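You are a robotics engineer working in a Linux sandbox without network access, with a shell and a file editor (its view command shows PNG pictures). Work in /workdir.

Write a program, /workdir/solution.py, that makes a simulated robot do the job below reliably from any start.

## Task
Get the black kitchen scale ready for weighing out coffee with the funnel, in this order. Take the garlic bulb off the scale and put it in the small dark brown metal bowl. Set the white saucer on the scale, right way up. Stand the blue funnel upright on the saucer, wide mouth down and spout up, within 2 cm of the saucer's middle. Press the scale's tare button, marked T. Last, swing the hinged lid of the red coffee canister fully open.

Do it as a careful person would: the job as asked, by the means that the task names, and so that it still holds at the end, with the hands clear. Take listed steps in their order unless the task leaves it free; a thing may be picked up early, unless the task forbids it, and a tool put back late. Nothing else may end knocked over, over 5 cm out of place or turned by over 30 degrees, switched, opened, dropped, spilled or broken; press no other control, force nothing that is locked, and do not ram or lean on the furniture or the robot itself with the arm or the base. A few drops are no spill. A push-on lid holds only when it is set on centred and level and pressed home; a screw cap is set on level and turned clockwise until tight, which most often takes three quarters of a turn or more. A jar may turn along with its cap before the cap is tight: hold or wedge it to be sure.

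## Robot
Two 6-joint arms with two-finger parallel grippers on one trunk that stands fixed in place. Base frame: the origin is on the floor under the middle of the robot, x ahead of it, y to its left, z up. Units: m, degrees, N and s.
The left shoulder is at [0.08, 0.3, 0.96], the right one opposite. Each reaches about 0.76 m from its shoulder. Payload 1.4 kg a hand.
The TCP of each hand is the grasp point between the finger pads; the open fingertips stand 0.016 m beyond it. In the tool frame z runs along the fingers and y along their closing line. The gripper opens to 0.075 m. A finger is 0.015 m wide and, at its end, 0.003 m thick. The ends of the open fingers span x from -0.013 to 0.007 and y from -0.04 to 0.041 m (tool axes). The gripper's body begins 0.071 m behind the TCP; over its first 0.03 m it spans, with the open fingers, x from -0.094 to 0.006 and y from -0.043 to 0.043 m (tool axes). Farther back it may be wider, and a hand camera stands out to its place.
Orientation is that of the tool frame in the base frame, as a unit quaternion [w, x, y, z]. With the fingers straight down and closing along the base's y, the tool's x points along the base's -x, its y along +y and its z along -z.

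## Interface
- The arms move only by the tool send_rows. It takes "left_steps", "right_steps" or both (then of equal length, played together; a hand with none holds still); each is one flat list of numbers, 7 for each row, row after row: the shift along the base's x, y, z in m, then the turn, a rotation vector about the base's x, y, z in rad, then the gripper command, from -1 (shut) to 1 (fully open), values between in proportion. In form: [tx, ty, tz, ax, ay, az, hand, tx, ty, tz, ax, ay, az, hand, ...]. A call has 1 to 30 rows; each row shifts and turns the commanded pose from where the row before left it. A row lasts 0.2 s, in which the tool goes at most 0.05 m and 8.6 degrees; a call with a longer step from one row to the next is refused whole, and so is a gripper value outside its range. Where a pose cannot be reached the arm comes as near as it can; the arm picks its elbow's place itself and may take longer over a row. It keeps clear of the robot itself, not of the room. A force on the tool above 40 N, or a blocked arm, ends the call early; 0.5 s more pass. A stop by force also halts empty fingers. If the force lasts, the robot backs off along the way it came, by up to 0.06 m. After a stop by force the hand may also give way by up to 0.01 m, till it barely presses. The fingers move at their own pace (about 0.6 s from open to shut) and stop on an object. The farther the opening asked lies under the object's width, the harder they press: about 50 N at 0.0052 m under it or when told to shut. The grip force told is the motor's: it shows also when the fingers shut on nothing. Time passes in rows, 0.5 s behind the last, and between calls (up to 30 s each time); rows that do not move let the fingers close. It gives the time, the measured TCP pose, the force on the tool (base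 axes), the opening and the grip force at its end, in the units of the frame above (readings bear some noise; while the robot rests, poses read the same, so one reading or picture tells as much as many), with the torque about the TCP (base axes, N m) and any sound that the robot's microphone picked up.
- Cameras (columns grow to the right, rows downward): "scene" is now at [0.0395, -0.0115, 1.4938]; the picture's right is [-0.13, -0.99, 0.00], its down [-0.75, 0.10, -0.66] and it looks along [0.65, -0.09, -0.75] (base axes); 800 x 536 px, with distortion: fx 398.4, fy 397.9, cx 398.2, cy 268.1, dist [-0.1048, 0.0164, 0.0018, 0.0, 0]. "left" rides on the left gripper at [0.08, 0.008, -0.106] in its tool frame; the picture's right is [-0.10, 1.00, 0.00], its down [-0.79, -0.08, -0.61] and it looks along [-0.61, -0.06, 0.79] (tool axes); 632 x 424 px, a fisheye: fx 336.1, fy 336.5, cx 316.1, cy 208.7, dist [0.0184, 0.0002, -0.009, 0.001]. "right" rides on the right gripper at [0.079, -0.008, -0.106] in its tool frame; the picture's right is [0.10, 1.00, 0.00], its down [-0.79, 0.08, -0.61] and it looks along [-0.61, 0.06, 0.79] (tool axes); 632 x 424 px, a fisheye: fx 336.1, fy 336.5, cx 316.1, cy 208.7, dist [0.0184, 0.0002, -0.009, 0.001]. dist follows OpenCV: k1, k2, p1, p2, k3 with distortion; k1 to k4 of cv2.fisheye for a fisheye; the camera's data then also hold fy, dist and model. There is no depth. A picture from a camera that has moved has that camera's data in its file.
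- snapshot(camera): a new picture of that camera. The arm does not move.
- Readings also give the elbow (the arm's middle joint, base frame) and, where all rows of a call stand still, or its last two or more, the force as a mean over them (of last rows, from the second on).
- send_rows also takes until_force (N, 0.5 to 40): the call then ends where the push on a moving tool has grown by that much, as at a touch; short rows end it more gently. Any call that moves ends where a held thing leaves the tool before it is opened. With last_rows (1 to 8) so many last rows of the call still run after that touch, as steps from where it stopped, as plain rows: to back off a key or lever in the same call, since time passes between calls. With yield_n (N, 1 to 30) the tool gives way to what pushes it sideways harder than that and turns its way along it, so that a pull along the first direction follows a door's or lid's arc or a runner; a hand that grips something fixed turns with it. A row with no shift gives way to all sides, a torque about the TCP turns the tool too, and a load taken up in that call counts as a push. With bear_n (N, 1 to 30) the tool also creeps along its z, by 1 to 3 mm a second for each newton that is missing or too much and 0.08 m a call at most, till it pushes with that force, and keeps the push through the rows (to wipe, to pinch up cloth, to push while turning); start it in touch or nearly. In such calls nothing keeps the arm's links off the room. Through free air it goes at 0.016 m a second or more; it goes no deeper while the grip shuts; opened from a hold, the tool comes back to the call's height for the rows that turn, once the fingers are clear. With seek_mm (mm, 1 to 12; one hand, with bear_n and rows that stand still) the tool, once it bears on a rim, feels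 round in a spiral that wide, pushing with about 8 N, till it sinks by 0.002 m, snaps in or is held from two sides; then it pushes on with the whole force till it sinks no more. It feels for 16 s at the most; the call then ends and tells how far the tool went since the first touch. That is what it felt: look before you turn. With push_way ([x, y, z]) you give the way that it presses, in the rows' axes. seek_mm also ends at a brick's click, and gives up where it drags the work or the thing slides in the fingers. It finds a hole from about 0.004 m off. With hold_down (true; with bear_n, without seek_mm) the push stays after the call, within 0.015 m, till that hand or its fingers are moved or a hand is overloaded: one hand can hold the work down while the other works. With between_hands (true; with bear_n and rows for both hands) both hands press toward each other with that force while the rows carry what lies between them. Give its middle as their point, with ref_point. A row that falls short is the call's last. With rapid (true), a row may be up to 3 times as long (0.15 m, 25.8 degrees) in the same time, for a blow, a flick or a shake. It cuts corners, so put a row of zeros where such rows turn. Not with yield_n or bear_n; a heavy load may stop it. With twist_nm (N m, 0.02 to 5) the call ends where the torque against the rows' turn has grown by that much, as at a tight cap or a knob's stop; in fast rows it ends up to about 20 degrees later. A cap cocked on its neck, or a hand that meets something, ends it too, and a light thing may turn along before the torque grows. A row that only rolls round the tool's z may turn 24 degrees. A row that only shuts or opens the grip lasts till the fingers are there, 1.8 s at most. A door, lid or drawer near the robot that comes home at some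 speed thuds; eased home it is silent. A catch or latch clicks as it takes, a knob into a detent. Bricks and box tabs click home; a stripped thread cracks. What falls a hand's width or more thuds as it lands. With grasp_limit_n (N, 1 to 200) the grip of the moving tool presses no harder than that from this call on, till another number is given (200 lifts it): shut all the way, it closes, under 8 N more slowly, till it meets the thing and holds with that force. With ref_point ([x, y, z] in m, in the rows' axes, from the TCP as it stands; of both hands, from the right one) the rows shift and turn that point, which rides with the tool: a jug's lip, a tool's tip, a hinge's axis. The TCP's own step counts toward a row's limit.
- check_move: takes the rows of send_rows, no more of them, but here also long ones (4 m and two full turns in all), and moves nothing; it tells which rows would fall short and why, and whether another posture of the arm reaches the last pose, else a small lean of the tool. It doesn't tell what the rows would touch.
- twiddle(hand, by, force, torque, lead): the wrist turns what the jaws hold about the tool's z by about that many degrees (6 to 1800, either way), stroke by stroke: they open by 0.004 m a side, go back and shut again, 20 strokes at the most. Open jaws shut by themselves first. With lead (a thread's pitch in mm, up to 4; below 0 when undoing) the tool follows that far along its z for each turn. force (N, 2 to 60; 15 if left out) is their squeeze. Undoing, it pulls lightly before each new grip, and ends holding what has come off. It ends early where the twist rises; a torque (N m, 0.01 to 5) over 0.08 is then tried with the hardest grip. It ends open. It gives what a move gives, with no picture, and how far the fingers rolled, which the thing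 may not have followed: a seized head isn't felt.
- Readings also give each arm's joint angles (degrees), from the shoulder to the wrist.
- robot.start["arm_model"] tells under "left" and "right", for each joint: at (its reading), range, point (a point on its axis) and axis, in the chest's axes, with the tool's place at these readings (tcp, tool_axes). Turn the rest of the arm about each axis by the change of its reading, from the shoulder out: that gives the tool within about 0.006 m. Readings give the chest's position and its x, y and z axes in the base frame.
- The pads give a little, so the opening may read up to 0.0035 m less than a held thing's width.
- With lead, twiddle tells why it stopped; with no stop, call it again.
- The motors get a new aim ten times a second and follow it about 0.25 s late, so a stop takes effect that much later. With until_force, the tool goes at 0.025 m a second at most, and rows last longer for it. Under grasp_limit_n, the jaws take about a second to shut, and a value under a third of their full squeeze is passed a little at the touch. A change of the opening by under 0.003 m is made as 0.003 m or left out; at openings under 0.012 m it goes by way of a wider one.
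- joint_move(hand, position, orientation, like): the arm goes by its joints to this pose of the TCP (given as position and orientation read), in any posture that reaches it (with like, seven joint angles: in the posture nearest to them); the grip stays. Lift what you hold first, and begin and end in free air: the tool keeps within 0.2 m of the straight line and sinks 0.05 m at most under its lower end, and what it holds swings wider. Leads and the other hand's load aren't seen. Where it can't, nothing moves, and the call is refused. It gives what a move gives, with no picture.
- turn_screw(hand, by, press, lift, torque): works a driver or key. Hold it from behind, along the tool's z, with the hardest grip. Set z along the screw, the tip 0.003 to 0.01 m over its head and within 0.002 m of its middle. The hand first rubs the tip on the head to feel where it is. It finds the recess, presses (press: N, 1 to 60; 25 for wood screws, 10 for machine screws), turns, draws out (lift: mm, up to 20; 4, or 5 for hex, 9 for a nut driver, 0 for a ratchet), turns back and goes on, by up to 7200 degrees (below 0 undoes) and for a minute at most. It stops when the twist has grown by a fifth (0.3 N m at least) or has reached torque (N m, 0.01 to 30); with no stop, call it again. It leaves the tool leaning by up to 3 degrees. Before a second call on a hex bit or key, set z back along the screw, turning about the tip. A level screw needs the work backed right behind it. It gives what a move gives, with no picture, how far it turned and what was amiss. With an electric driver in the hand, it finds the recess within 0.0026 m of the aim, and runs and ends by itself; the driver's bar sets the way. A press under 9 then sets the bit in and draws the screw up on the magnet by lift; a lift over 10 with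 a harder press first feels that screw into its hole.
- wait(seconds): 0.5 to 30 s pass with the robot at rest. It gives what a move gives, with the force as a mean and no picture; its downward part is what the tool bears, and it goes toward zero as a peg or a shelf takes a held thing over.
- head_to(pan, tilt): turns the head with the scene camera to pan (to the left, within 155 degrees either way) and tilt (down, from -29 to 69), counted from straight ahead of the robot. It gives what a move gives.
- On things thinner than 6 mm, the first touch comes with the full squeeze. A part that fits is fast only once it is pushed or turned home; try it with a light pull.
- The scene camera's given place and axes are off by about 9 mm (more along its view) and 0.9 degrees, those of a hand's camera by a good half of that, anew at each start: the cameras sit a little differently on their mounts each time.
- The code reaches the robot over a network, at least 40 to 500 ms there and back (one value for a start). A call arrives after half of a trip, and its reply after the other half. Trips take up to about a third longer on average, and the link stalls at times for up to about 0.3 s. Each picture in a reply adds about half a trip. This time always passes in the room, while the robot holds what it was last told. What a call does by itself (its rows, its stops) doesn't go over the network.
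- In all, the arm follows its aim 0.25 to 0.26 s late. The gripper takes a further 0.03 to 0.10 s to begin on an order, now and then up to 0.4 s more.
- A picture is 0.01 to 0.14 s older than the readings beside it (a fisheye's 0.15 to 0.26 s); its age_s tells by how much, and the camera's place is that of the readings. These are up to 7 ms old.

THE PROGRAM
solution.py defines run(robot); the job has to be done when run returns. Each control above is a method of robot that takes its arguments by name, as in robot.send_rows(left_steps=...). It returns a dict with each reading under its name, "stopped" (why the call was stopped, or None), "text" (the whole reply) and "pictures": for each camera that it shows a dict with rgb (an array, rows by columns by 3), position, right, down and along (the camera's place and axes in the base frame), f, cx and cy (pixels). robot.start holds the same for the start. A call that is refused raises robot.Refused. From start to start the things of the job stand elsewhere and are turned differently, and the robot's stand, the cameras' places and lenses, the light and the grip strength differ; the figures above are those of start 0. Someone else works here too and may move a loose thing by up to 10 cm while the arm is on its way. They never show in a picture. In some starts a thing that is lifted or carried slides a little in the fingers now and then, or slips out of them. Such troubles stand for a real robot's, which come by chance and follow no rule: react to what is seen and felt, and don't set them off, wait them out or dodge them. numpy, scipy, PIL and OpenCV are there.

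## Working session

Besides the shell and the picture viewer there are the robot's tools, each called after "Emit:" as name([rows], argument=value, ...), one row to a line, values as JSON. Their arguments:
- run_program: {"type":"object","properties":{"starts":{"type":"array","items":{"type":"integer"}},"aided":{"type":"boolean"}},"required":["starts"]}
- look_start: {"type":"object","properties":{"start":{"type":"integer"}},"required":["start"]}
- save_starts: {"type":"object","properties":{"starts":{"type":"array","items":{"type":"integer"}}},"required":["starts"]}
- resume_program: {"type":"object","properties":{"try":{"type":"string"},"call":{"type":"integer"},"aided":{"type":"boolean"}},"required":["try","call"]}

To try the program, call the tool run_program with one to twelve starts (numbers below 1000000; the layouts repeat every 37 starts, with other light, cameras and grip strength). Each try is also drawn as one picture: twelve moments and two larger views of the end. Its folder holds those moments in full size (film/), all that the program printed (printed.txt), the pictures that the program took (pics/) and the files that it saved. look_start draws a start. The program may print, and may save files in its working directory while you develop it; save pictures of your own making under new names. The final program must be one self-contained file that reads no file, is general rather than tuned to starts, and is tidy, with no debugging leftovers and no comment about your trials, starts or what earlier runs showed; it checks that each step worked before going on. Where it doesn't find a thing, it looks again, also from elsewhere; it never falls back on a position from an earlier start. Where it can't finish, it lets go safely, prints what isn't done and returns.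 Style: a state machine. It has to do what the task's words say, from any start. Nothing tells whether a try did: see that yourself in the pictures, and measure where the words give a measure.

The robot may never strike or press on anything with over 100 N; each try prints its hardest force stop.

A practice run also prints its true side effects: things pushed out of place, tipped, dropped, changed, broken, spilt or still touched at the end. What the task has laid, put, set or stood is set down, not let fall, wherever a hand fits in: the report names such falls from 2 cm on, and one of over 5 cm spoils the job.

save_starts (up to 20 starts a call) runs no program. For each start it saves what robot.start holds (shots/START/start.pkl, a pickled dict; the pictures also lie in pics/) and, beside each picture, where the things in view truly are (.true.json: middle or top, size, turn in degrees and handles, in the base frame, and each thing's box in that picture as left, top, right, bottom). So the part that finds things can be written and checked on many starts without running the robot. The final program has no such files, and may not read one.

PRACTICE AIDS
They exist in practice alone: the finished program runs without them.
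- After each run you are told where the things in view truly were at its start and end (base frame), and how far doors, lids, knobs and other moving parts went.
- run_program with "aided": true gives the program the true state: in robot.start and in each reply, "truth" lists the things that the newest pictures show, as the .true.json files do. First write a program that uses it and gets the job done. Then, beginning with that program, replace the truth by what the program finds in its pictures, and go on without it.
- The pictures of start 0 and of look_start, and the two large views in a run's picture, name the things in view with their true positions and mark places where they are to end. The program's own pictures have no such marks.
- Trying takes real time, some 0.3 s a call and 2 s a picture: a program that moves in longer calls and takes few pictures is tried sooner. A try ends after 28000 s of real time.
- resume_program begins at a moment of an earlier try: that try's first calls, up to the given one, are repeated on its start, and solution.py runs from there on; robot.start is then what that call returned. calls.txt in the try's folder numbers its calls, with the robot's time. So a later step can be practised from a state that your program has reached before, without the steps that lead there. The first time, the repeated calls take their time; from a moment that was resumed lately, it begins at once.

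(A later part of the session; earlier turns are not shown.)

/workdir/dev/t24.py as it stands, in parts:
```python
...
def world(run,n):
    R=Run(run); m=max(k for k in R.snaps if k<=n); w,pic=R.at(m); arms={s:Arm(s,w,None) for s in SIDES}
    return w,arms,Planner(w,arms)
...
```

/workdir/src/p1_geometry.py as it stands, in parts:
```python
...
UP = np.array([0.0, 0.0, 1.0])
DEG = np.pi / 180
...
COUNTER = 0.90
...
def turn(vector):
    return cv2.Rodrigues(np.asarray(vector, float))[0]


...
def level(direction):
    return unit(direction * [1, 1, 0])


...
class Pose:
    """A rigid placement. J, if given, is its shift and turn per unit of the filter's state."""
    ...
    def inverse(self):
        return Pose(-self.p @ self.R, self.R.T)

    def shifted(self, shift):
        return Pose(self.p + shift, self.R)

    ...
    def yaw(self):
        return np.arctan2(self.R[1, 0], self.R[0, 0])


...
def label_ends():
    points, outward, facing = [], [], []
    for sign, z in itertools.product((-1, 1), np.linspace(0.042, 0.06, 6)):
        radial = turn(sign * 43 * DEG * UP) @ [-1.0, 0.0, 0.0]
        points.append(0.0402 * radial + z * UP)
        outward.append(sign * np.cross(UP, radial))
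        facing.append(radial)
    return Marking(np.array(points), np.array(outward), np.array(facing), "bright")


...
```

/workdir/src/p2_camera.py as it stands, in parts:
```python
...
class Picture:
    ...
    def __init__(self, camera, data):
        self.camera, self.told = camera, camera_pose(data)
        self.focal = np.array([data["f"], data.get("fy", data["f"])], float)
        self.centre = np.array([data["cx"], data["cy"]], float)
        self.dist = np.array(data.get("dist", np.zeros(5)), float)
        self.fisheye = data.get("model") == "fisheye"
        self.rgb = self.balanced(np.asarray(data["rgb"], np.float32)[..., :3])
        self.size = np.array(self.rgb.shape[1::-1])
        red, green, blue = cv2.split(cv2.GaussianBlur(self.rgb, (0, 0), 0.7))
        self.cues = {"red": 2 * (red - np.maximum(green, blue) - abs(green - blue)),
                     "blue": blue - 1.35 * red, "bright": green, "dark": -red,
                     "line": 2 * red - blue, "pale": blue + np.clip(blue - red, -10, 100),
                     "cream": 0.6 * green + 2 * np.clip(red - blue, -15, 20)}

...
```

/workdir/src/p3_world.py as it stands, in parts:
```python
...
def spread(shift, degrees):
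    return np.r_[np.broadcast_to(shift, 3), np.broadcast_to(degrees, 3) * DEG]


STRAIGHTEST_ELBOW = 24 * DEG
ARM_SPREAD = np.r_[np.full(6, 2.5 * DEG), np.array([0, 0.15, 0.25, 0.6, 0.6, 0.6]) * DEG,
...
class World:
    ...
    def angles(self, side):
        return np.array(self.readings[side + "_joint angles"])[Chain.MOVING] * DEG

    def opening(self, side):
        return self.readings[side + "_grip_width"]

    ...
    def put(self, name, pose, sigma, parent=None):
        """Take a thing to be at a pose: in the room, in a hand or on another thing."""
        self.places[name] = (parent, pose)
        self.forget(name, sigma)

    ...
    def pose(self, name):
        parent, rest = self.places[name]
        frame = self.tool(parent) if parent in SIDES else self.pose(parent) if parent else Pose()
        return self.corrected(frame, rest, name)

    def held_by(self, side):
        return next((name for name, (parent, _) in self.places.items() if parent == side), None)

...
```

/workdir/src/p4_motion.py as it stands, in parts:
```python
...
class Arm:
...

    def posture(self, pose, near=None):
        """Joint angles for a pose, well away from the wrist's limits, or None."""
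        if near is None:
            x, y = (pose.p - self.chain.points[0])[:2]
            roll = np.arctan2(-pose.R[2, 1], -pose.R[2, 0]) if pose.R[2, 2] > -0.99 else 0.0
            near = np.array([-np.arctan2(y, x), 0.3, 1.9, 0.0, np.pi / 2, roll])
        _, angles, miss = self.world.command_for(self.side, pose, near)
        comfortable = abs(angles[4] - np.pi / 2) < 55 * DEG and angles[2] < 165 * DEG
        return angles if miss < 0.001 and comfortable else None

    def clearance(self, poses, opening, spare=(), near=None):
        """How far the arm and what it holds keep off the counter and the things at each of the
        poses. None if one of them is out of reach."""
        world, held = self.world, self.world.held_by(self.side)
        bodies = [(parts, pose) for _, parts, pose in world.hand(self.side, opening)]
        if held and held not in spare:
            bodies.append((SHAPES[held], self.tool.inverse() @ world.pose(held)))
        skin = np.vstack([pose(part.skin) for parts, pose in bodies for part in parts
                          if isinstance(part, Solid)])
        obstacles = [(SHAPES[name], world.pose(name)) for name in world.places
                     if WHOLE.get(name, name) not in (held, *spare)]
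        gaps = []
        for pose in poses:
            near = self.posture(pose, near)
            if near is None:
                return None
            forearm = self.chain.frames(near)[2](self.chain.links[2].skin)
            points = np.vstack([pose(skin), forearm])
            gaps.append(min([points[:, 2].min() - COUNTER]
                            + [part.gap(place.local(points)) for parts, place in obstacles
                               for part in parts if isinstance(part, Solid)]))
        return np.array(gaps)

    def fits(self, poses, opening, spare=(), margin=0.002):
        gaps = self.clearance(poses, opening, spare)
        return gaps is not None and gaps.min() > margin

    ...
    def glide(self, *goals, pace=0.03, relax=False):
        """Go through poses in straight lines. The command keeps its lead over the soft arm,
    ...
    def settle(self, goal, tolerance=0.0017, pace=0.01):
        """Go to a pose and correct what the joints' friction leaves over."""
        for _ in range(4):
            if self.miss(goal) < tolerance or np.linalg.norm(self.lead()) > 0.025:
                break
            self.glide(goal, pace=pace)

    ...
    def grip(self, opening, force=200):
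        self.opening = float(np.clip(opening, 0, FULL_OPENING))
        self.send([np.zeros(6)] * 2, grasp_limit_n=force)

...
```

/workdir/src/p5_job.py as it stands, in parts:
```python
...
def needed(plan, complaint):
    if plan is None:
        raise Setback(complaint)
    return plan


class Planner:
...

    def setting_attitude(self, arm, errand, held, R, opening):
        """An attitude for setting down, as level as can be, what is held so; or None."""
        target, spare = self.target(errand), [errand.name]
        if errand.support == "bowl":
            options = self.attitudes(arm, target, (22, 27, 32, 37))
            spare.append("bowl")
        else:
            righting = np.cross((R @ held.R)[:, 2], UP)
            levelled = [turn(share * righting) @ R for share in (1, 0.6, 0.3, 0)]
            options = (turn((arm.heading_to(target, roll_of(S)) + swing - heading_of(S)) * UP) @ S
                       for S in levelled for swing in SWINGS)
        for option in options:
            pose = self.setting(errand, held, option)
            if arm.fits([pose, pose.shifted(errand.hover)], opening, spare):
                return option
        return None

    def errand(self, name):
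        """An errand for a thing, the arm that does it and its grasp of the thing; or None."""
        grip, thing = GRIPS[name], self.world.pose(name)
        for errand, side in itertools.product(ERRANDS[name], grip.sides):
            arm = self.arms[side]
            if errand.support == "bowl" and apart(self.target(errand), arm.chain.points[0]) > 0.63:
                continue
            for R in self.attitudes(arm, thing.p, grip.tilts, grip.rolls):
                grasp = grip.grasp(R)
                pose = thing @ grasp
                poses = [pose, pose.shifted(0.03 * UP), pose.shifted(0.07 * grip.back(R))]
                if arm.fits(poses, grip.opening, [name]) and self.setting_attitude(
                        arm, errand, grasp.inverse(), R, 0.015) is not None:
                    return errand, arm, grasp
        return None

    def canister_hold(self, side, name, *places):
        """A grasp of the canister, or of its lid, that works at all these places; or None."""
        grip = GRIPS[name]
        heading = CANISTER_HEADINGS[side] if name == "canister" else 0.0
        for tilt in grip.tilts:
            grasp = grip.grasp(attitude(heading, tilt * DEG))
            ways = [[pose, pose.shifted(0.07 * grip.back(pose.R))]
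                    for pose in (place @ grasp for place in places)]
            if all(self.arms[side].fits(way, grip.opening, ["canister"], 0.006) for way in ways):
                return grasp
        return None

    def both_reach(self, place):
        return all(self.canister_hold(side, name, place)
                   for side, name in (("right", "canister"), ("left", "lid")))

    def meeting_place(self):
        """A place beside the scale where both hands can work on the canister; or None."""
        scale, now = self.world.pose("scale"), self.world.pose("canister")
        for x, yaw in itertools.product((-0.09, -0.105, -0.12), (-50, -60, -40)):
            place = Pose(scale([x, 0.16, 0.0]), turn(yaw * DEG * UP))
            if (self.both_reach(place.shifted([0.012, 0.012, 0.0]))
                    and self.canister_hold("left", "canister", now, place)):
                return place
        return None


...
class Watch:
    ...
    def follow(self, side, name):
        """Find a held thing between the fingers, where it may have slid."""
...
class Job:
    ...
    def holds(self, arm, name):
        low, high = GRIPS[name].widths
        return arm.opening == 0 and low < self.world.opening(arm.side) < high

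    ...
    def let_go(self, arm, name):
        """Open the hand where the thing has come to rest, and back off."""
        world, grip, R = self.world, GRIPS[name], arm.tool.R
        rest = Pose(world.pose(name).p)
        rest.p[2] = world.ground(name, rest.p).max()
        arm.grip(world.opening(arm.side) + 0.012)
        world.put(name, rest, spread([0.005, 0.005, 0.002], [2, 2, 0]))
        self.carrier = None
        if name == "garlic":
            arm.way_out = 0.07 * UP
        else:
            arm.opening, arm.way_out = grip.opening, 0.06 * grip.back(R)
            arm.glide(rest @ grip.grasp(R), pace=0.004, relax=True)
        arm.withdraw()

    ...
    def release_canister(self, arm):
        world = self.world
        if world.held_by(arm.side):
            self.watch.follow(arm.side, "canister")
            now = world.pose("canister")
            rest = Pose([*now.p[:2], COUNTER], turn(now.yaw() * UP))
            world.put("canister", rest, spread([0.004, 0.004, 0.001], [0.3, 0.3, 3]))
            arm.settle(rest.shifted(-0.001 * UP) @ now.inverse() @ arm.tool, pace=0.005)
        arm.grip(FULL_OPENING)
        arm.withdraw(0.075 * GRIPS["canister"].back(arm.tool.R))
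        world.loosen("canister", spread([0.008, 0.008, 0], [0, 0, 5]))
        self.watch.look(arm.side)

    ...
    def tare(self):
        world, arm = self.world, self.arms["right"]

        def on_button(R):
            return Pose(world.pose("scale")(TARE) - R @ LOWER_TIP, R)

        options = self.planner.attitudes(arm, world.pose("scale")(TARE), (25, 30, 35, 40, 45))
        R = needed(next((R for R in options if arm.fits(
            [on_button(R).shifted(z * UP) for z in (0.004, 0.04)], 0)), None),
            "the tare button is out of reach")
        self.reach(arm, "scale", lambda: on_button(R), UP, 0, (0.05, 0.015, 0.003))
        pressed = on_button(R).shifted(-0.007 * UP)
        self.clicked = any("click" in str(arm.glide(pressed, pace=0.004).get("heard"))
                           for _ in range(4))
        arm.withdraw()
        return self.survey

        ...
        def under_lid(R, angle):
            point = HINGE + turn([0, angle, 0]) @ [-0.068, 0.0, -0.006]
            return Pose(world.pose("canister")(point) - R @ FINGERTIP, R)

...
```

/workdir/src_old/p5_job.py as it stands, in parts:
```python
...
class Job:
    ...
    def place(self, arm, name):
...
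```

```bash
cd /workdir && python3 - <<'EOF'
def sub(p,*pairs):
    s=open(p).read()
    for a,b in pairs:
        assert a in s,(p,a); s=s.replace(a,b,1)
    open(p,'w').write(s)
sub('src/p1_geometry.py',('''np.array(facing), "bright")''','''np.array(facing), "not red")'''))
sub('src/p2_camera.py',('''        self.cues = {"red": 2 * (red - np.maximum(green, blue) - abs(green - blue)),
''','''        redness = 2 * (red - np.maximum(green, blue) - abs(green - blue))
        self.cues = {"red": redness, "not red": -redness,
'''))
sub('src/p3_world.py',("STRAIGHTEST_ELBOW = 24 * DEG","STRAIGHTEST_ELBOW = 12 * DEG"))
sub('src/p4_motion.py',('''    def posture(self, pose, near=None):
        """Joint angles for a pose, well away from the wrist's limits, or None."""
''','''    def posture(self, pose, near, leeway):
        """Joint angles for a pose, or None. With `leeway` 1 they leave room for corrections."""
'''),('''        comfortable = abs(angles[4] - np.pi / 2) < 55 * DEG and angles[2] < 165 * DEG
        return angles if miss < 0.001 and comfortable else None
''','''        _, _, elbow, pitch, yaw, _ = angles / DEG
        easy = (10 + 19 * leeway < elbow < 172 - 9 * leeway and abs(pitch) < 88 - 6 * leeway
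                and abs(yaw - 90) < 75 - 20 * leeway)
        return angles if miss < 0.001 and easy else None
'''),("def clearance(self, poses, opening, spare=(), near=None):","def clearance(self, poses, opening, spare=(), near=None, leeway=0):"),
("near = self.posture(pose, near)","near = self.posture(pose, near, leeway)"),
('''    def fits(self, poses, opening, spare=(), margin=0.002):
        gaps = self.clearance(poses, opening, spare)
''','''    def fits(self, poses, opening, spare=(), margin=0.002, leeway=1):
        gaps = self.clearance(poses, opening, spare, leeway=leeway)
'''))
sub('src/p5_job.py',("def setting_attitude(self, arm, errand, held, R, opening):","def setting_attitude(self, arm, errand, held, R, opening, leeway):"),
("if arm.fits([pose, pose.shifted(errand.hover)], opening, spare):","if arm.fits([pose, pose.shifted(errand.hover)], opening, spare, 0.003 * leeway, leeway):"),
("arm, errand, grasp.inverse(), R, 0.015) is not None","arm, errand, grasp.inverse(), R, 0.015, leeway=1) is not None"),
("world.opening(arm.side) + 0.012)\n            return","world.opening(arm.side) + 0.012, leeway=0)\n            return"),
('''    def canister_hold(self, side, name, *places):''','''    def canister_hold(self, side, name, *places, leeway=0.3):'''),
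('''            if all(self.arms[side].fits(way, grip.opening, ["canister"], 0.006) for way in ways):
''','''            if all(self.arms[side].fits(way, grip.opening, ["canister"], 0.005 + 0.003 * leeway,
                                        leeway) for way in ways):
'''),
('''    def both_reach(self, place):
        return all(self.canister_hold(side, name, place)
''','''    def both_reach(self, place, leeway=0.3):
        return all(self.canister_hold(side, name, place, leeway=leeway)
'''),
('''            if (self.both_reach(place.shifted([0.012, 0.012, 0.0]))
                    and self.canister_hold("left", "canister", now, place)):
''','''            if self.both_reach(place, 1) and self.canister_hold("left", "canister", now, place):
'''),
('''        if world.held_by(arm.side):
            self.watch.follow(arm.side, "canister")
            now = world.pose("canister")
            rest = Pose([*now.p[:2], COUNTER], turn(now.yaw() * UP))
            world.put("canister", rest, spread([0.004, 0.004, 0.001], [0.3, 0.3, 3]))
            arm.settle(rest.shifted(-0.001 * UP) @ now.inverse() @ arm.tool, pace=0.005)
''','''        if world.held_by(arm.side):
            self.watch.follow(arm.side, "canister")
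            now = world.pose("canister")
            rest = Pose([*now.p[:2], COUNTER], turn(now.yaw() * UP))
            world.put("canister", rest, spread([0.004, 0.004, 0.001], [0.3, 0.3, 3]))
            if self.holds(arm, "canister"):
                arm.settle(rest.shifted(-0.001 * UP) @ now.inverse() @ arm.tool, pace=0.005)
'''),
('''        self.clicked = any("click" in str(arm.glide(pressed, pace=0.004).get("heard"))
                           for _ in range(4))
''','''        sounds = [arm.glide(pressed, pace=0.004).get("heard") for _ in range(4)]
        self.clicked = "click" in str(sounds)
'''),
('''        R = needed(next((R for R in options if arm.fits(
            [under_lid(R, start), under_lid(R, end)], 0, ["canister"])), None),
''','''        R = needed(next((R for R in options if arm.fits(
            [under_lid(R, start).shifted(-0.09 * level(R[:, 2])), under_lid(R, start),
             under_lid(R, end)], 0, ["canister"])), None),
'''))
EOF
sh dev/build.sh; cd dev; python3 t19.py | sed 's/ r0//g; s/ r90//g' | cut -c1-110
```

```text
 0  gar:l h-21 t44 gar:r h29 t47 sau:l h-10 t58 fun:r h5 t70 meet [-90. 160.] -60 2.4s
 1  gar:r h25 t47 sau:l h-13 t58 fun:r h12 t55 meet [-90. 160.] -50 0.3s
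 2  gar:r h28 t50 sau:l h-10 t53 fun:r h11 t55 meet [-90. 160.] -50 1.5s
 3  gar:r h27 t40 sau:l h-19 t58 fun:r h8 t50 meet [-90. 160.] -50 0.5s
 4  gar:r h33 t40 sau:l h-12 t58 fun:r h15 t60 meet [-90. 160.] -50 2.3s
 5  gar:r h27 t35 sau:l h-19 t58 fun:r h13 t55 meet [-90. 160.] -50 0.5s
 6  gar:r h33 t53 sau:l h-21 t58 fun:r h13 t55 meet [-90. 160.] -50 1.5s
 7  gar:r h38 t30 sau:l h-22 t48 fun:r h10 t45 meet [-90. 160.] -50 0.1s
 8  gar:r h38 t40 sau:l h-23 t48 fun:r h11 t45 meet [-90. 160.] -50 0.2s
 9  gar:r h34 t44 sau:l h-22 t58 fun:r h13 t55 meet [-90. 160.] -50 0.6s
10  gar:r h40 t40 sau:l h-7 t58 fun:r h13 t60 meet [-90. 160.] -50 0.5s
11  gar:r h29 t40 sau:l h-12 t58 fun:r h11 t55 meet [-90. 160.] -50 0.7s
12  gar:r h26 t44 sau:l h-13 t58 fun:r h-1 t65 meet [-90. 160.] -50 1.6s
13  gar:r h35 t35 sau:l h-13 t58 fun:r h9 t55 meet [-90. 160.] -50 1.3s
14  gar:r h29 t40 sau:l h-3 t58 fun:r h15 t60 meet [-90. 160.] -50 1.3s
15  gar:r h20 t40 sau:l h-20 t53 fun:r h7 t45 meet [-90. 160.] -50 0.2s
16  gar:r h31 t35 sau:l h-18 t53 fun:r h16 t45 meet [-90. 160.] -50 0.1s
17  gar:r h27 t25 sau:l h-27 t58 fun:r h7 t50 meet [-90. 160.] -50 0.4s
18  gar:r h34 t44 sau:l h-18 t58 fun:r h11 t55 meet [-90. 160.] -50 0.7s
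19  gar:l h-18 t47 gar:r h29 t47 sau:l h-2 t58 fun:r h33 t70 meet [-90. 160.] -60 7.8s
20  gar:r h30 t25 sau:l h-27 t53 fun:r h7 t45 meet [-90. 160.] -50 0.1s
21  gar:r h26 t53 sau:l h-20 t58 fun:r h8 t50 meet [-90. 160.] -50 0.5s
22  gar:r h38 t44 sau:l h4 t58 fun:r h18 t65 meet [-105.  160.] -50 1.1s
23  gar:r h33 t47 sau:l h-11 t58 fun:r h3 t70 meet [-90. 160.] -60 4.3s
24  gar:r h28 t50 sau:l h-7 t58 fun:r h15 t60 meet [-90. 160.] -50 0.8s
25  gar:r h32 t35 sau:l h-20 t58 fun:r h8 t50 meet [-90. 160.] -50 0.4s
26  gar:r h25 t53 sau:l h-12 t53 fun:r h13 t55 meet [-90. 160.] -50 0.9s
27  gar:r h34 t53 sau:l h-18 t58 fun:r h12 t55 meet [-90. 160.] -50 0.6s
28  gar:r h20 t50 sau:l h-28 t58 fun:r h9 t50 meet [-90. 160.] -50 0.7s
29  gar:l h-19 t35 gar:r h32 t40 sau:l h-12 t58 fun:r h17 t60 meet [-90. 160.] -50 17.7s
30  gar:r h29 t35 sau:l h-20 t58 fun:r h9 t55 meet [-90. 160.] -50 1.3s
31  gar:r h20 t44 sau:l h-26 t58 fun:r h9 t50 meet [-90. 160.] -50 0.5s
32  gar:r h24 t44 sau:l h-17 t53 fun:r h-3 t55 meet [-90. 160.] -50 1.8s
33  gar:r h25 t44 sau:l h-13 t58 fun:r h10 t55 meet [-90. 160.] -50 0.7s
34  gar:r h29 t40 sau:l h-11 t58 fun:r h-9 t70 meet [-90. 160.] -50 0.7s
35  gar:r h34 t35 sau:l h-13 t58 fun:r h13 t60 meet [-90. 160.] -50 1.3s
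36  gar:r h33 t35 sau:l h-10 t58 fun:r h15 t60 meet [-90. 160.] -50 2.5s
```

```bash
cd /workdir && cat dev/build.sh && cat solution.py && wc -l src/*.py dev/core.py && cat dev/sum.sh dev/dbg.sh && ls runs | tail -8
```

```text
cat /workdir/src/p[0-9]_*.py > /workdir/dev/core.py
import sys; sys.path.insert(0,'/workdir/dev')
from devjob import *
def run(robot):
    play(lambda: DevJob(robot))
   282 src/p1_geometry.py
   164 src/p2_camera.py
   358 src/p3_world.py
   179 src/p4_motion.py
   565 src/p5_job.py
  1548 dev/core.py
  3096 total
# sum.sh RUNPREFIX : setbacks and steps
for d in /workdir/runs/$1*; do echo "--- $(basename $d)"; grep -E "^==|Setback|STOPPED|Traceback|Error|Not done|ready|^END|heard" $d/debug.txt | sed 's/gib.*//; s/the //g; s/; commanded pose.*//' | tr '\n' '|' | cut -c1-${2:-900}; echo; done
# dbg.sh RUN FROM-PATTERN [N]
f=$(ls -d /workdir/runs/$1* | head -1)/debug.txt
sed -n "/$2/,\$p" $f | head -${3:-60} | cut -c1-${4:-170}
020_start16
020_start20
020_start8
021_start1
022_start1
023_start0
023_start2
023_start7
```

```bash
cd /workdir && cat src/p1_geometry.py src/p2_camera.py
```

```text
"""Get a kitchen scale ready for weighing out coffee with a funnel.

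Every picture is compared with shape models of the things and of the fingers. One Kalman
filter turns the edges found into the things' poses and into the errors of the arms and
cameras. The arms are steered by these corrected poses, and a state machine takes the steps
in order, checks each in a new picture and repeats what did not hold.
"""
import collections
import contextlib
import functools
import itertools

import cv2
import numpy as np
from scipy.ndimage import map_coordinates
from scipy.spatial import ConvexHull
from scipy.spatial.transform import Rotation

SIDES = ("left", "right")
THINGS = ("canister", "scale", "saucer", "funnel", "bowl", "garlic")
UP = np.array([0.0, 0.0, 1.0])
DEG = np.pi / 180

# Measures in metres. A thing's own origin is the middle of its foot.
COUNTER = 0.90
WORK_AREA = ((0.25, 0.90), (-0.50, 0.50))
SCALE_SIZE = (0.2205, 0.17, 0.018)
PAN = np.array([0.018, 0.0, 0.018])
DISPLAY = np.array([-0.085, -0.001, 0.018])
DISPLAY_SIZE = (0.025, 0.061)
TARE = np.array([-0.086, -0.055, 0.021])
HINGE = np.array([0.042, 0.0, 0.087])
LID_OPEN = 105 * DEG
SAUCER_RADIUS = 0.07
SAUCER_WELL = 0.017
FOOT_RADII = {"scale": 0.08, "canister": 0.04, "funnel": 0.055, "saucer": 0.038, "bowl": 0.025,
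              "garlic": 0.008}
YAW_DOUBTS = {"scale": 5, "canister": 12}
FULL_OPENING = 0.075
FINGERTIP = np.array([0.002, 0.0, 0.016])
UPPER_TIP = np.array([-0.0046, 0.0, 0.016])
LOWER_TIP = np.array([0.0067, 0.0, 0.016])


# ---------------------------------------------------------------- geometry

def unit(v):
    return v / (np.linalg.norm(v, axis=-1, keepdims=True) + 1e-12)


def turn(vector):
    return cv2.Rodrigues(np.asarray(vector, float))[0]


def turn_vector(matrix):
    return Rotation.from_matrix(matrix).as_rotvec()


def attitude(heading, tilt, roll=0.0):
    """Tool axes for fingers that lean by `tilt` from straight down toward `heading`."""
    down = np.diag([-1.0, 1.0, -1.0])
    return turn(heading * UP) @ turn([0, -tilt, 0]) @ down @ turn(roll * UP)


def heading_of(R):
    return np.arctan2(R[1, 2], R[0, 2])


def roll_of(R):
    return np.arctan2(R[2, 1], -R[2, 0])


def level(direction):
    return unit(direction * [1, 1, 0])


def apart(a, b):
    """The distance of two points as seen from above."""
    return np.linalg.norm((a - b)[..., :2], axis=-1)


class Pose:
    """A rigid placement. J, if given, is its shift and turn per unit of the filter's state."""

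    def __init__(self, p=(0, 0, 0), R=np.eye(3), J=None):
        self.p, self.R, self.J = np.array(p, float), R, J

    def __call__(self, points):
        return np.asarray(points) @ self.R.T + self.p

    def local(self, points):
        return (np.asarray(points) - self.p) @ self.R

    def __matmul__(self, other):
        p, J = self(other.p), None
        if self.J is not None:
            J = self.J.copy()
            J[:3] += np.cross(J[3:].T, p - self.p).T
        return Pose(p, self.R @ other.R, J)

    def inverse(self):
        return Pose(-self.p @ self.R, self.R.T)

    def shifted(self, shift):
        return Pose(self.p + shift, self.R)

    def step_to(self, other):
        return np.r_[other.p - self.p, turn_vector(other.R @ self.R.T)]

    def stepped(self, step):
        return Pose(self.p + step[:3], turn(step[3:]) @ self.R)

    def lean(self):
        return np.arccos(np.clip(self.R[2, 2], -1, 1))

    def yaw(self):
        return np.arctan2(self.R[1, 0], self.R[0, 0])


def circle(radius, z, x=0.0, n=48):
    a = np.arange(n) * 2 * np.pi / n
    return np.c_[x + radius * np.cos(a), radius * np.sin(a), np.full(n, z)]


def lathe(*profile, x=0.0):
    return np.vstack([circle(radius, z, x) for radius, z in profile])


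def box(xs, ys, zs):
    return np.array(list(itertools.product(xs, ys, zs)), float)


def slab(length, width, corner, zs):
    ring = circle(corner, 0.0, n=24) @ turn(7.5 * DEG * UP).T
    ring[:, :2] += np.sign(ring[:, :2]) * [length / 2 - corner, width / 2 - corner]
    return np.vstack([ring + z * UP for z in zs])


# ---------------------------------------------------------------- shape models

class Solid:
    """A convex part. With a cue, its silhouette is looked for; it always hides and obstructs."""

    def __init__(self, points, cue=None, rough=0.0003, edge_where=None):
        self.points, self.cue, self.rough, self.edge_where = points, cue, rough, edge_where
        self.hull = ConvexHull(points)
        self.planes = np.unique(self.hull.equations.round(6), axis=0)
        self.middle = points.mean(0)
        self.radius = np.linalg.norm(points - self.middle, axis=1).max()

    def skin(self):
        """Points all over the surface, about a centimetre apart, corners included."""
        corners = self.points[self.hull.simplices]
        edges = [corners + share * (np.roll(corners, 1, 1) - corners)
                 for share in np.linspace(0.1, 0.9, 9)]
        points = np.vstack([self.points, np.reshape(edges, (-1, 3))])
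        cells = np.rint(points / [0.01, 0.01, 0.008])
        return points[np.unique(cells, axis=0, return_index=True)[1]]

    def outline(self, eye, step):
        """Silhouette points from `eye`, about `step` radians apart, with tangent and outward."""
        ahead = unit(self.middle - eye)
        side = unit(np.cross(ahead, [0.011, 0.023, 1.0]))
        rays = self.points - eye
        depth = np.maximum(rays @ ahead, 1e-3)
        flat = np.c_[rays @ side, rays @ np.cross(ahead, side)] / depth[:, None]
        loop = cv2.convexHull((1000 * flat).astype(np.float32), returnPoints=False).ravel()
        loop = np.r_[loop, loop[0]]
        run = np.r_[0, np.cumsum(np.linalg.norm(np.diff(flat[loop], axis=0), axis=1))]
        at = np.arange(0, run[-1], max(step, run[-1] / 90))
        i = np.clip(np.searchsorted(run, at, "right") - 1, 0, len(loop) - 2)
        share = (at - run[i]) / np.maximum(run[i + 1] - run[i], 1e-9)
        chord = self.points[loop[i + 1]] - self.points[loop[i]]
        points = self.points[loop[i]] + chord * share[:, None]
        outward = unit(np.cross(chord, points - eye))
        outward *= np.sign(np.sum(outward * (points - self.middle), 1))[:, None]
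        keep = slice(None) if self.edge_where is None else self.edge_where(points)
        return points[keep], unit(chord)[keep], outward[keep]

    def gap(self, points):
        """The least distance of the points from the surface, below zero inside."""
        near = points[np.linalg.norm(points - self.middle, axis=1) < self.radius + 0.07]
        return (near @ self.planes[:, :3].T + self.planes[:, 3]).max(1).min(initial=0.07)

    def entry(self, eye, points, grow):
        """Share of the way from `eye` to each point at which the ray enters; inf if it misses."""
        rate = (points - eye) @ self.planes[:, :3].T
        start = self.planes[:, :3] @ eye + self.planes[:, 3] - grow
        t = -start / np.where(abs(rate) < 1e-12, 1e-12, rate)
        enter = np.where(rate < 0, t, 0.0).max(1)
        leave = np.where(rate >= 0, t, np.inf).min(1)
        return np.where(enter < leave, enter, np.inf)


class Marking:
    """A line or a border on a surface, seen only from the side that it faces."""

    def __init__(self, points, outward, facing, cue, rough=0.0003, grazing=0.2):
        self.points, self.cue, self.rough, self.grazing = points, cue, rough, grazing
        self.outward = np.broadcast_to(outward, points.shape)
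        self.facing = np.broadcast_to(facing, points.shape)

    def outline(self, eye, step):
        keep = np.sum(self.facing * unit(eye - self.points), 1) > self.grazing
        return self.points[keep], np.cross(self.facing, self.outward)[keep], self.outward[keep]


def display_border():
    points, outward = [], []
    for axis, sign in itertools.product((0, 1), (-1, 1)):
        out, along = sign * np.eye(3)[axis], np.eye(3)[1 - axis]
        for share in np.linspace(-0.42, 0.42, 10 - 4 * axis):
            points.append(DISPLAY + out * DISPLAY_SIZE[axis] / 2
                          + along * share * DISPLAY_SIZE[1 - axis])
            outward.append(out)
    return Marking(np.array(points), np.array(outward), UP, "bright")


def saucer_rings():
    """The saucer's edge and the blue line inside it."""
    radial, slope = circle(1.0, 0.0, n=72), 20 * DEG
    return [Marking(circle(0.0701, 0.021, n=72), radial, UP, "pale", rough=0.001, grazing=0.08),
            Marking(circle(0.0642, 0.0212, n=72), radial * np.cos(slope) + UP * np.sin(slope),
                    UP * np.cos(slope) - radial * np.sin(slope), "line", grazing=0.3)]


def label_ends():
    points, outward, facing = [], [], []
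    for sign, z in itertools.product((-1, 1), np.linspace(0.042, 0.06, 6)):
        radial = turn(sign * 43 * DEG * UP) @ [-1.0, 0.0, 0.0]
        points.append(0.0402 * radial + z * UP)
        outward.append(sign * np.cross(UP, radial))
        facing.append(radial)
    return Marking(np.array(points), np.array(outward), np.array(facing), "not red")


def finger(sign):
    """One finger, from the middle of its pad, in the tool's axes."""
    def part(corners, **more):
        return Solid(np.array(corners) * [1, sign, 1], **more)

    tip = [(x, y, 0.016) for x in (0.0067, -0.0046) for y in (0, 0.0029)]
    pad = [(0.0043, 0, 0), (0.0043, 0.0073, 0), (-0.0183, 0, 0)]
    waist = [(0.0085, 0, -0.03), (0.0085, 0.0126, -0.03), (-0.0468, 0.0022, -0.03)]
    root = [(x, y, z) for x in (0.009, -0.094) for y in (0.002, 0.023) for z in (-0.062, -0.07)]
    return [part(tip + pad, cue="dark", edge_where=lambda p: p[:, 2] > 0.0005),
            part(pad + waist, cue="dark", edge_where=lambda p: abs(p[:, 2] + 0.013) < 0.0125),
            part(waist + root + [(-0.05, 0.016, -0.035)])]


SHAPES = {
    "scale": [Solid(slab(*SCALE_SIZE[:2], 0.022, (0.0135, 0.018)), "dark",
                    edge_where=lambda p: p[:, 2] > 0.0178),
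              Solid(slab(0.20, 0.15, 0.02, (0.0, 0.0135))), display_border()],
    "canister": [Solid(lathe((0.0395, 0.0015), (0.0395, 0.085)), "red"), label_ends()],
    "lid": [Solid(lathe((0.0412, -0.002), (0.0412, 0.0068), x=-HINGE[0]), "red"),
            Solid(box((-0.098, -0.08), (-0.012, 0.012), (-0.001, 0.003)))],
    "funnel": [Solid(lathe((0.0555, 0.0), (0.0555, 0.0072), (0.0083, 0.0725)), "blue"),
               Solid(lathe((0.0083, 0.0725), (0.0057, 0.125)), "blue")],
    "saucer": [Solid(lathe((0.038, 0.0), (0.07, 0.019))), *saucer_rings()],
    "bowl": [Solid(lathe((0.0256, 0.0), (0.0419, 0.027), (0.0489, 0.06)), "dark", rough=0.0012,
                   edge_where=lambda p: p[:, 2] > 0.012)],
    "garlic": [Solid(lathe((0.017, 0.0), (0.022, 0.008), (0.018, 0.025), (0.008, 0.033)),
                     "cream", rough=0.003)],
}
WHOLE = {"lid": "canister"}
COLOURS = {
    "scale": lambda red, green, blue: abs(red - blue) < 25,
    "funnel": lambda red, green, blue: blue > red + 20,
    "bowl": lambda red, green, blue: red < 85 and blue < 0.88 * red,
    "garlic": lambda red, green, blue: red > 80 and 0.75 * red < blue < 0.96 * red,
}
BOWL_MOUTH = Marking(np.vstack([circle(0.005 * k, 0.06, n=6 * k) for k in range(1, 9)]),
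                     np.eye(3)[0], UP, "bright", grazing=0.4)
DISPLAY_LINE = Marking(DISPLAY + box(np.linspace(-0.003, 0.006, 4), np.linspace(-0.025, 0.025, 21), [0]),
                       np.eye(3)[0], UP, "bright", grazing=0.4)
FINGERS = {1: finger(1), -1: finger(-1)}
PALM = [Solid(box((-0.094, 0.006), (-0.043, 0.043), (-0.085, -0.071))),
        Solid(lathe((0.033, -0.19), (0.033, -0.085), x=-0.044))]
CAMERA_CASE = [Solid(box((-0.013, 0.013), (-0.013, 0.013), (-0.027, 0.0)))]
CAMERA_STALK = [Solid(box((-0.01, 0.08), (-0.014, 0.014), (-0.132, -0.112)))]


# ---------------------------------------------------------------- pictures

def camera_pose(data):
    u, _, v = np.linalg.svd(np.array([data["right"], data["down"], data["along"]], float).T)
    return Pose(data["position"], u @ v)


class Picture:
    """One picture with its lens and with the camera's pose as the robot tells it."""

    def __init__(self, camera, data):
        self.camera, self.told = camera, camera_pose(data)
        self.focal = np.array([data["f"], data.get("fy", data["f"])], float)
        self.centre = np.array([data["cx"], data["cy"]], float)
        self.dist = np.array(data.get("dist", np.zeros(5)), float)
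        self.fisheye = data.get("model") == "fisheye"
        self.rgb = self.balanced(np.asarray(data["rgb"], np.float32)[..., :3])
        self.size = np.array(self.rgb.shape[1::-1])
        red, green, blue = cv2.split(cv2.GaussianBlur(self.rgb, (0, 0), 0.7))
        redness = 2 * (red - np.maximum(green, blue) - abs(green - blue))
        self.cues = {"red": redness, "not red": -redness,
                     "blue": blue - 1.35 * red, "bright": green, "dark": -red,
                     "line": 2 * red - blue, "pale": blue + np.clip(blue - red, -10, 100),
                     "cream": 0.6 * green + 2 * np.clip(red - blue, -15, 20)}

    @staticmethod
    def balanced(rgb):
        """Take the colour cast out: most of a kitchen is grey."""
        sample = rgb[::4, ::4].reshape(-1, 3)
        high, low = sample.max(1), sample.min(1)
        grey = sample[(low > 50) & (high < 245) & (high < 1.35 * low)]
        if len(grey) < 200:
            return rgb
        return rgb / np.median(grey / grey.mean(1, keepdims=True), axis=0).astype(np.float32)

    def pixels(self, local):
        """Where points, given in the camera's axes, show."""
        k = self.dist
        if self.fisheye:
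            off = np.hypot(local[..., 0], local[..., 1]) + 1e-12
            angle = np.arctan2(off, local[..., 2])
            bent = angle * np.polyval([*k[3::-1], 1], np.minimum(angle, 1.4) ** 2)
            flat = local[..., :2] * (bent / off)[..., None]
        else:
            x, y = np.moveaxis(local[..., :2] / np.maximum(local[..., 2:], 1e-3), -1, 0)
            r2 = np.minimum(x * x + y * y, 2.5)
            gain = np.polyval([k[4], k[1], k[0], 1], r2)
            flat = np.stack([x * gain + 2 * k[2] * x * y + k[3] * (r2 + 2 * x * x),
                             y * gain + 2 * k[3] * x * y + k[2] * (r2 + 2 * y * y)], -1)
        return flat * self.focal + self.centre

    def ray(self, pixel):
        """The direction, in the camera's axes, that shows at a pixel."""
        ray = UP.copy()
        for _ in range(40):
            ray[:2] += (pixel - self.pixels(ray)) / self.focal
        return unit(ray)

    def inside(self, pixels, margin=3):
        return np.all((pixels > margin) & (pixels < self.size - 1 - margin), -1)

    def sample(self, cue, pixels):
        return map_coordinates(self.cues[cue], [pixels[..., 1], pixels[..., 0]],
                               order=1, mode="nearest")

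    def find_edges(self, cue, pixels, normals, reach):
        """How far out along each normal the best edge lies, and whether there is one."""
        steps = np.arange(-reach - 2.5, reach + 2.6, 0.5)
        line = pixels[:, None] + normals[:, None] * steps[:, None]
        side = (normals[:, ::-1] * [-1, 1])[:, None]
        profile = sum(self.sample(cue, line + k * side) for k in (-1, 0, 1)) / 3
        if cue == "line":
            flank = np.minimum(profile[:, :-8], profile[:, 8:])
            score = 2 * (0.5 * flank + 0.25 * (profile[:, :-8] + profile[:, 8:]) - profile[:, 4:-4])
        else:
            score = profile[:, 2:-6] - profile[:, 6:-2]
        steps = steps[4:-4]
        best = np.argmax(score * (1 - 0.4 * (steps / (reach + 0.5)) ** 2), 1)
        found = (best > 0) & (best < len(steps) - 1)
        best = np.clip(best, 1, len(steps) - 2)
        before, peak, after = (score[np.arange(len(best)), best + k] for k in (-1, 0, 1))
        fine = 0.5 * (before - after) / np.minimum(before - 2 * peak + after, -1e-6)
        return steps[best] + 0.5 * np.clip(fine, -1, 1), found & (peak > 13)

    def colours(self, pixels):
        x, y = np.clip(np.rint(pixels).astype(int), 0, self.size - 1).T
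        return self.rgb[y, x]

    def has_colour(self, name, pixels):
        """Whether these pixels, on the whole, have the colour of the named thing."""
        if name not in COLOURS or not len(pixels):
            return True
        return COLOURS[name](*np.median(self.colours(pixels), axis=0))

    def best_shift(self, traces, reach):
        """The shift in the picture at which outlines fit best, and the share that fits there."""
        grid = np.arange(-reach, reach + 1, 2)
        shifts = np.array(list(itertools.product(grid, grid)))

        def shade(cue, pixels):
            at = np.clip(np.rint(pixels).astype(int) + shifts[:, None], 0, self.size - 1)
            return self.cues[cue][at[..., 1], at[..., 0]]

        fits = []
        for trace in traces:
            cue, at, out = trace.part.cue, trace.pixels, trace.normals
            inner, outer = shade(cue, at - 3.5 * out), shade(cue, at + 3.5 * out)
            if cue == "line":
                line = np.min([shade(cue, at + k * out) for k in (-1, 0, 1)], axis=0)
                fits.append(np.clip((inner - line) / 35, 0, 1)
                            * (abs(shade(cue, at - 7 * out) - inner) < 12))
            else:
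                fits.append(np.clip((inner - outer) / 55, -0.5, 1))
        fit = np.hstack(fits).mean(1)
        return shifts[np.argmax(fit)], fit.max()


class Trace:
    """The part of one outline that a picture should show."""

    def __init__(self, name, part, pose, picture, camera, blockers):
        self.name, self.part = name, part
        eye = pose.local(camera.p)
        local, tangent, outward = part.outline(eye, 3 / picture.focal[0])
        points = pose(local)
        keep = picture.inside(picture.pixels(camera.local(points)))
        for owner, solid, place in blockers:
            if solid is part or not keep.any():
                continue
            own = owner == name
            entry = solid.entry(place.local(camera.p), place.local(points[keep]),
                                0.0004 if own else 0.002)
            if own and solid.cue == part.cue:
                keep[keep] = np.isinf(entry)
            elif not own:
                keep[keep] = entry > 1 - 0.012 / np.linalg.norm(points[keep] - camera.p, axis=1)
        self.local, points = local[keep], points[keep]
        self.pixels = picture.pixels(camera.local(points))
        slopes = np.stack([picture.pixels(camera.local(points + 1e-5 * axis)) - self.pixels
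                           for axis in np.eye(3)], -1) / 1e-5
        along = np.einsum("nij,nj->ni", slopes, tangent[keep] @ pose.R.T)
        out = np.einsum("nij,nj->ni", slopes, outward[keep] @ pose.R.T)
        self.normals = unit(along[:, ::-1] * [-1, 1])
        self.normals *= np.sign(np.sum(self.normals * out, 1))[:, None]
        push = np.einsum("ni,nij->nj", self.normals, slopes)
        self.sigma = np.hypot(0.4, part.rough * np.linalg.norm(push, axis=1))
        self.rows = sum(sign * np.c_[push, np.cross(points - frame.p, push)] @ frame.J
                        for sign, frame in ((1, pose), (-1, camera)))

    def doubt(self, covariance):
        """How far, in pixels, the outline may lie from where it is expected."""
        return np.sqrt(np.sum((self.rows @ covariance) * self.rows, 1).max())


def traces_of(name, parts, pose, picture, camera, blockers):
    traces = [Trace(name, part, pose, picture, camera, blockers) for part in parts if part.cue]
    return [trace for trace in traces if len(trace.pixels) > 1 and trace.sigma.mean() < 6]


def blockers_among(bodies):
    return [(WHOLE.get(name, name), part, pose) for name, parts, pose in bodies
            for part in parts if isinstance(part, Solid)]
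```

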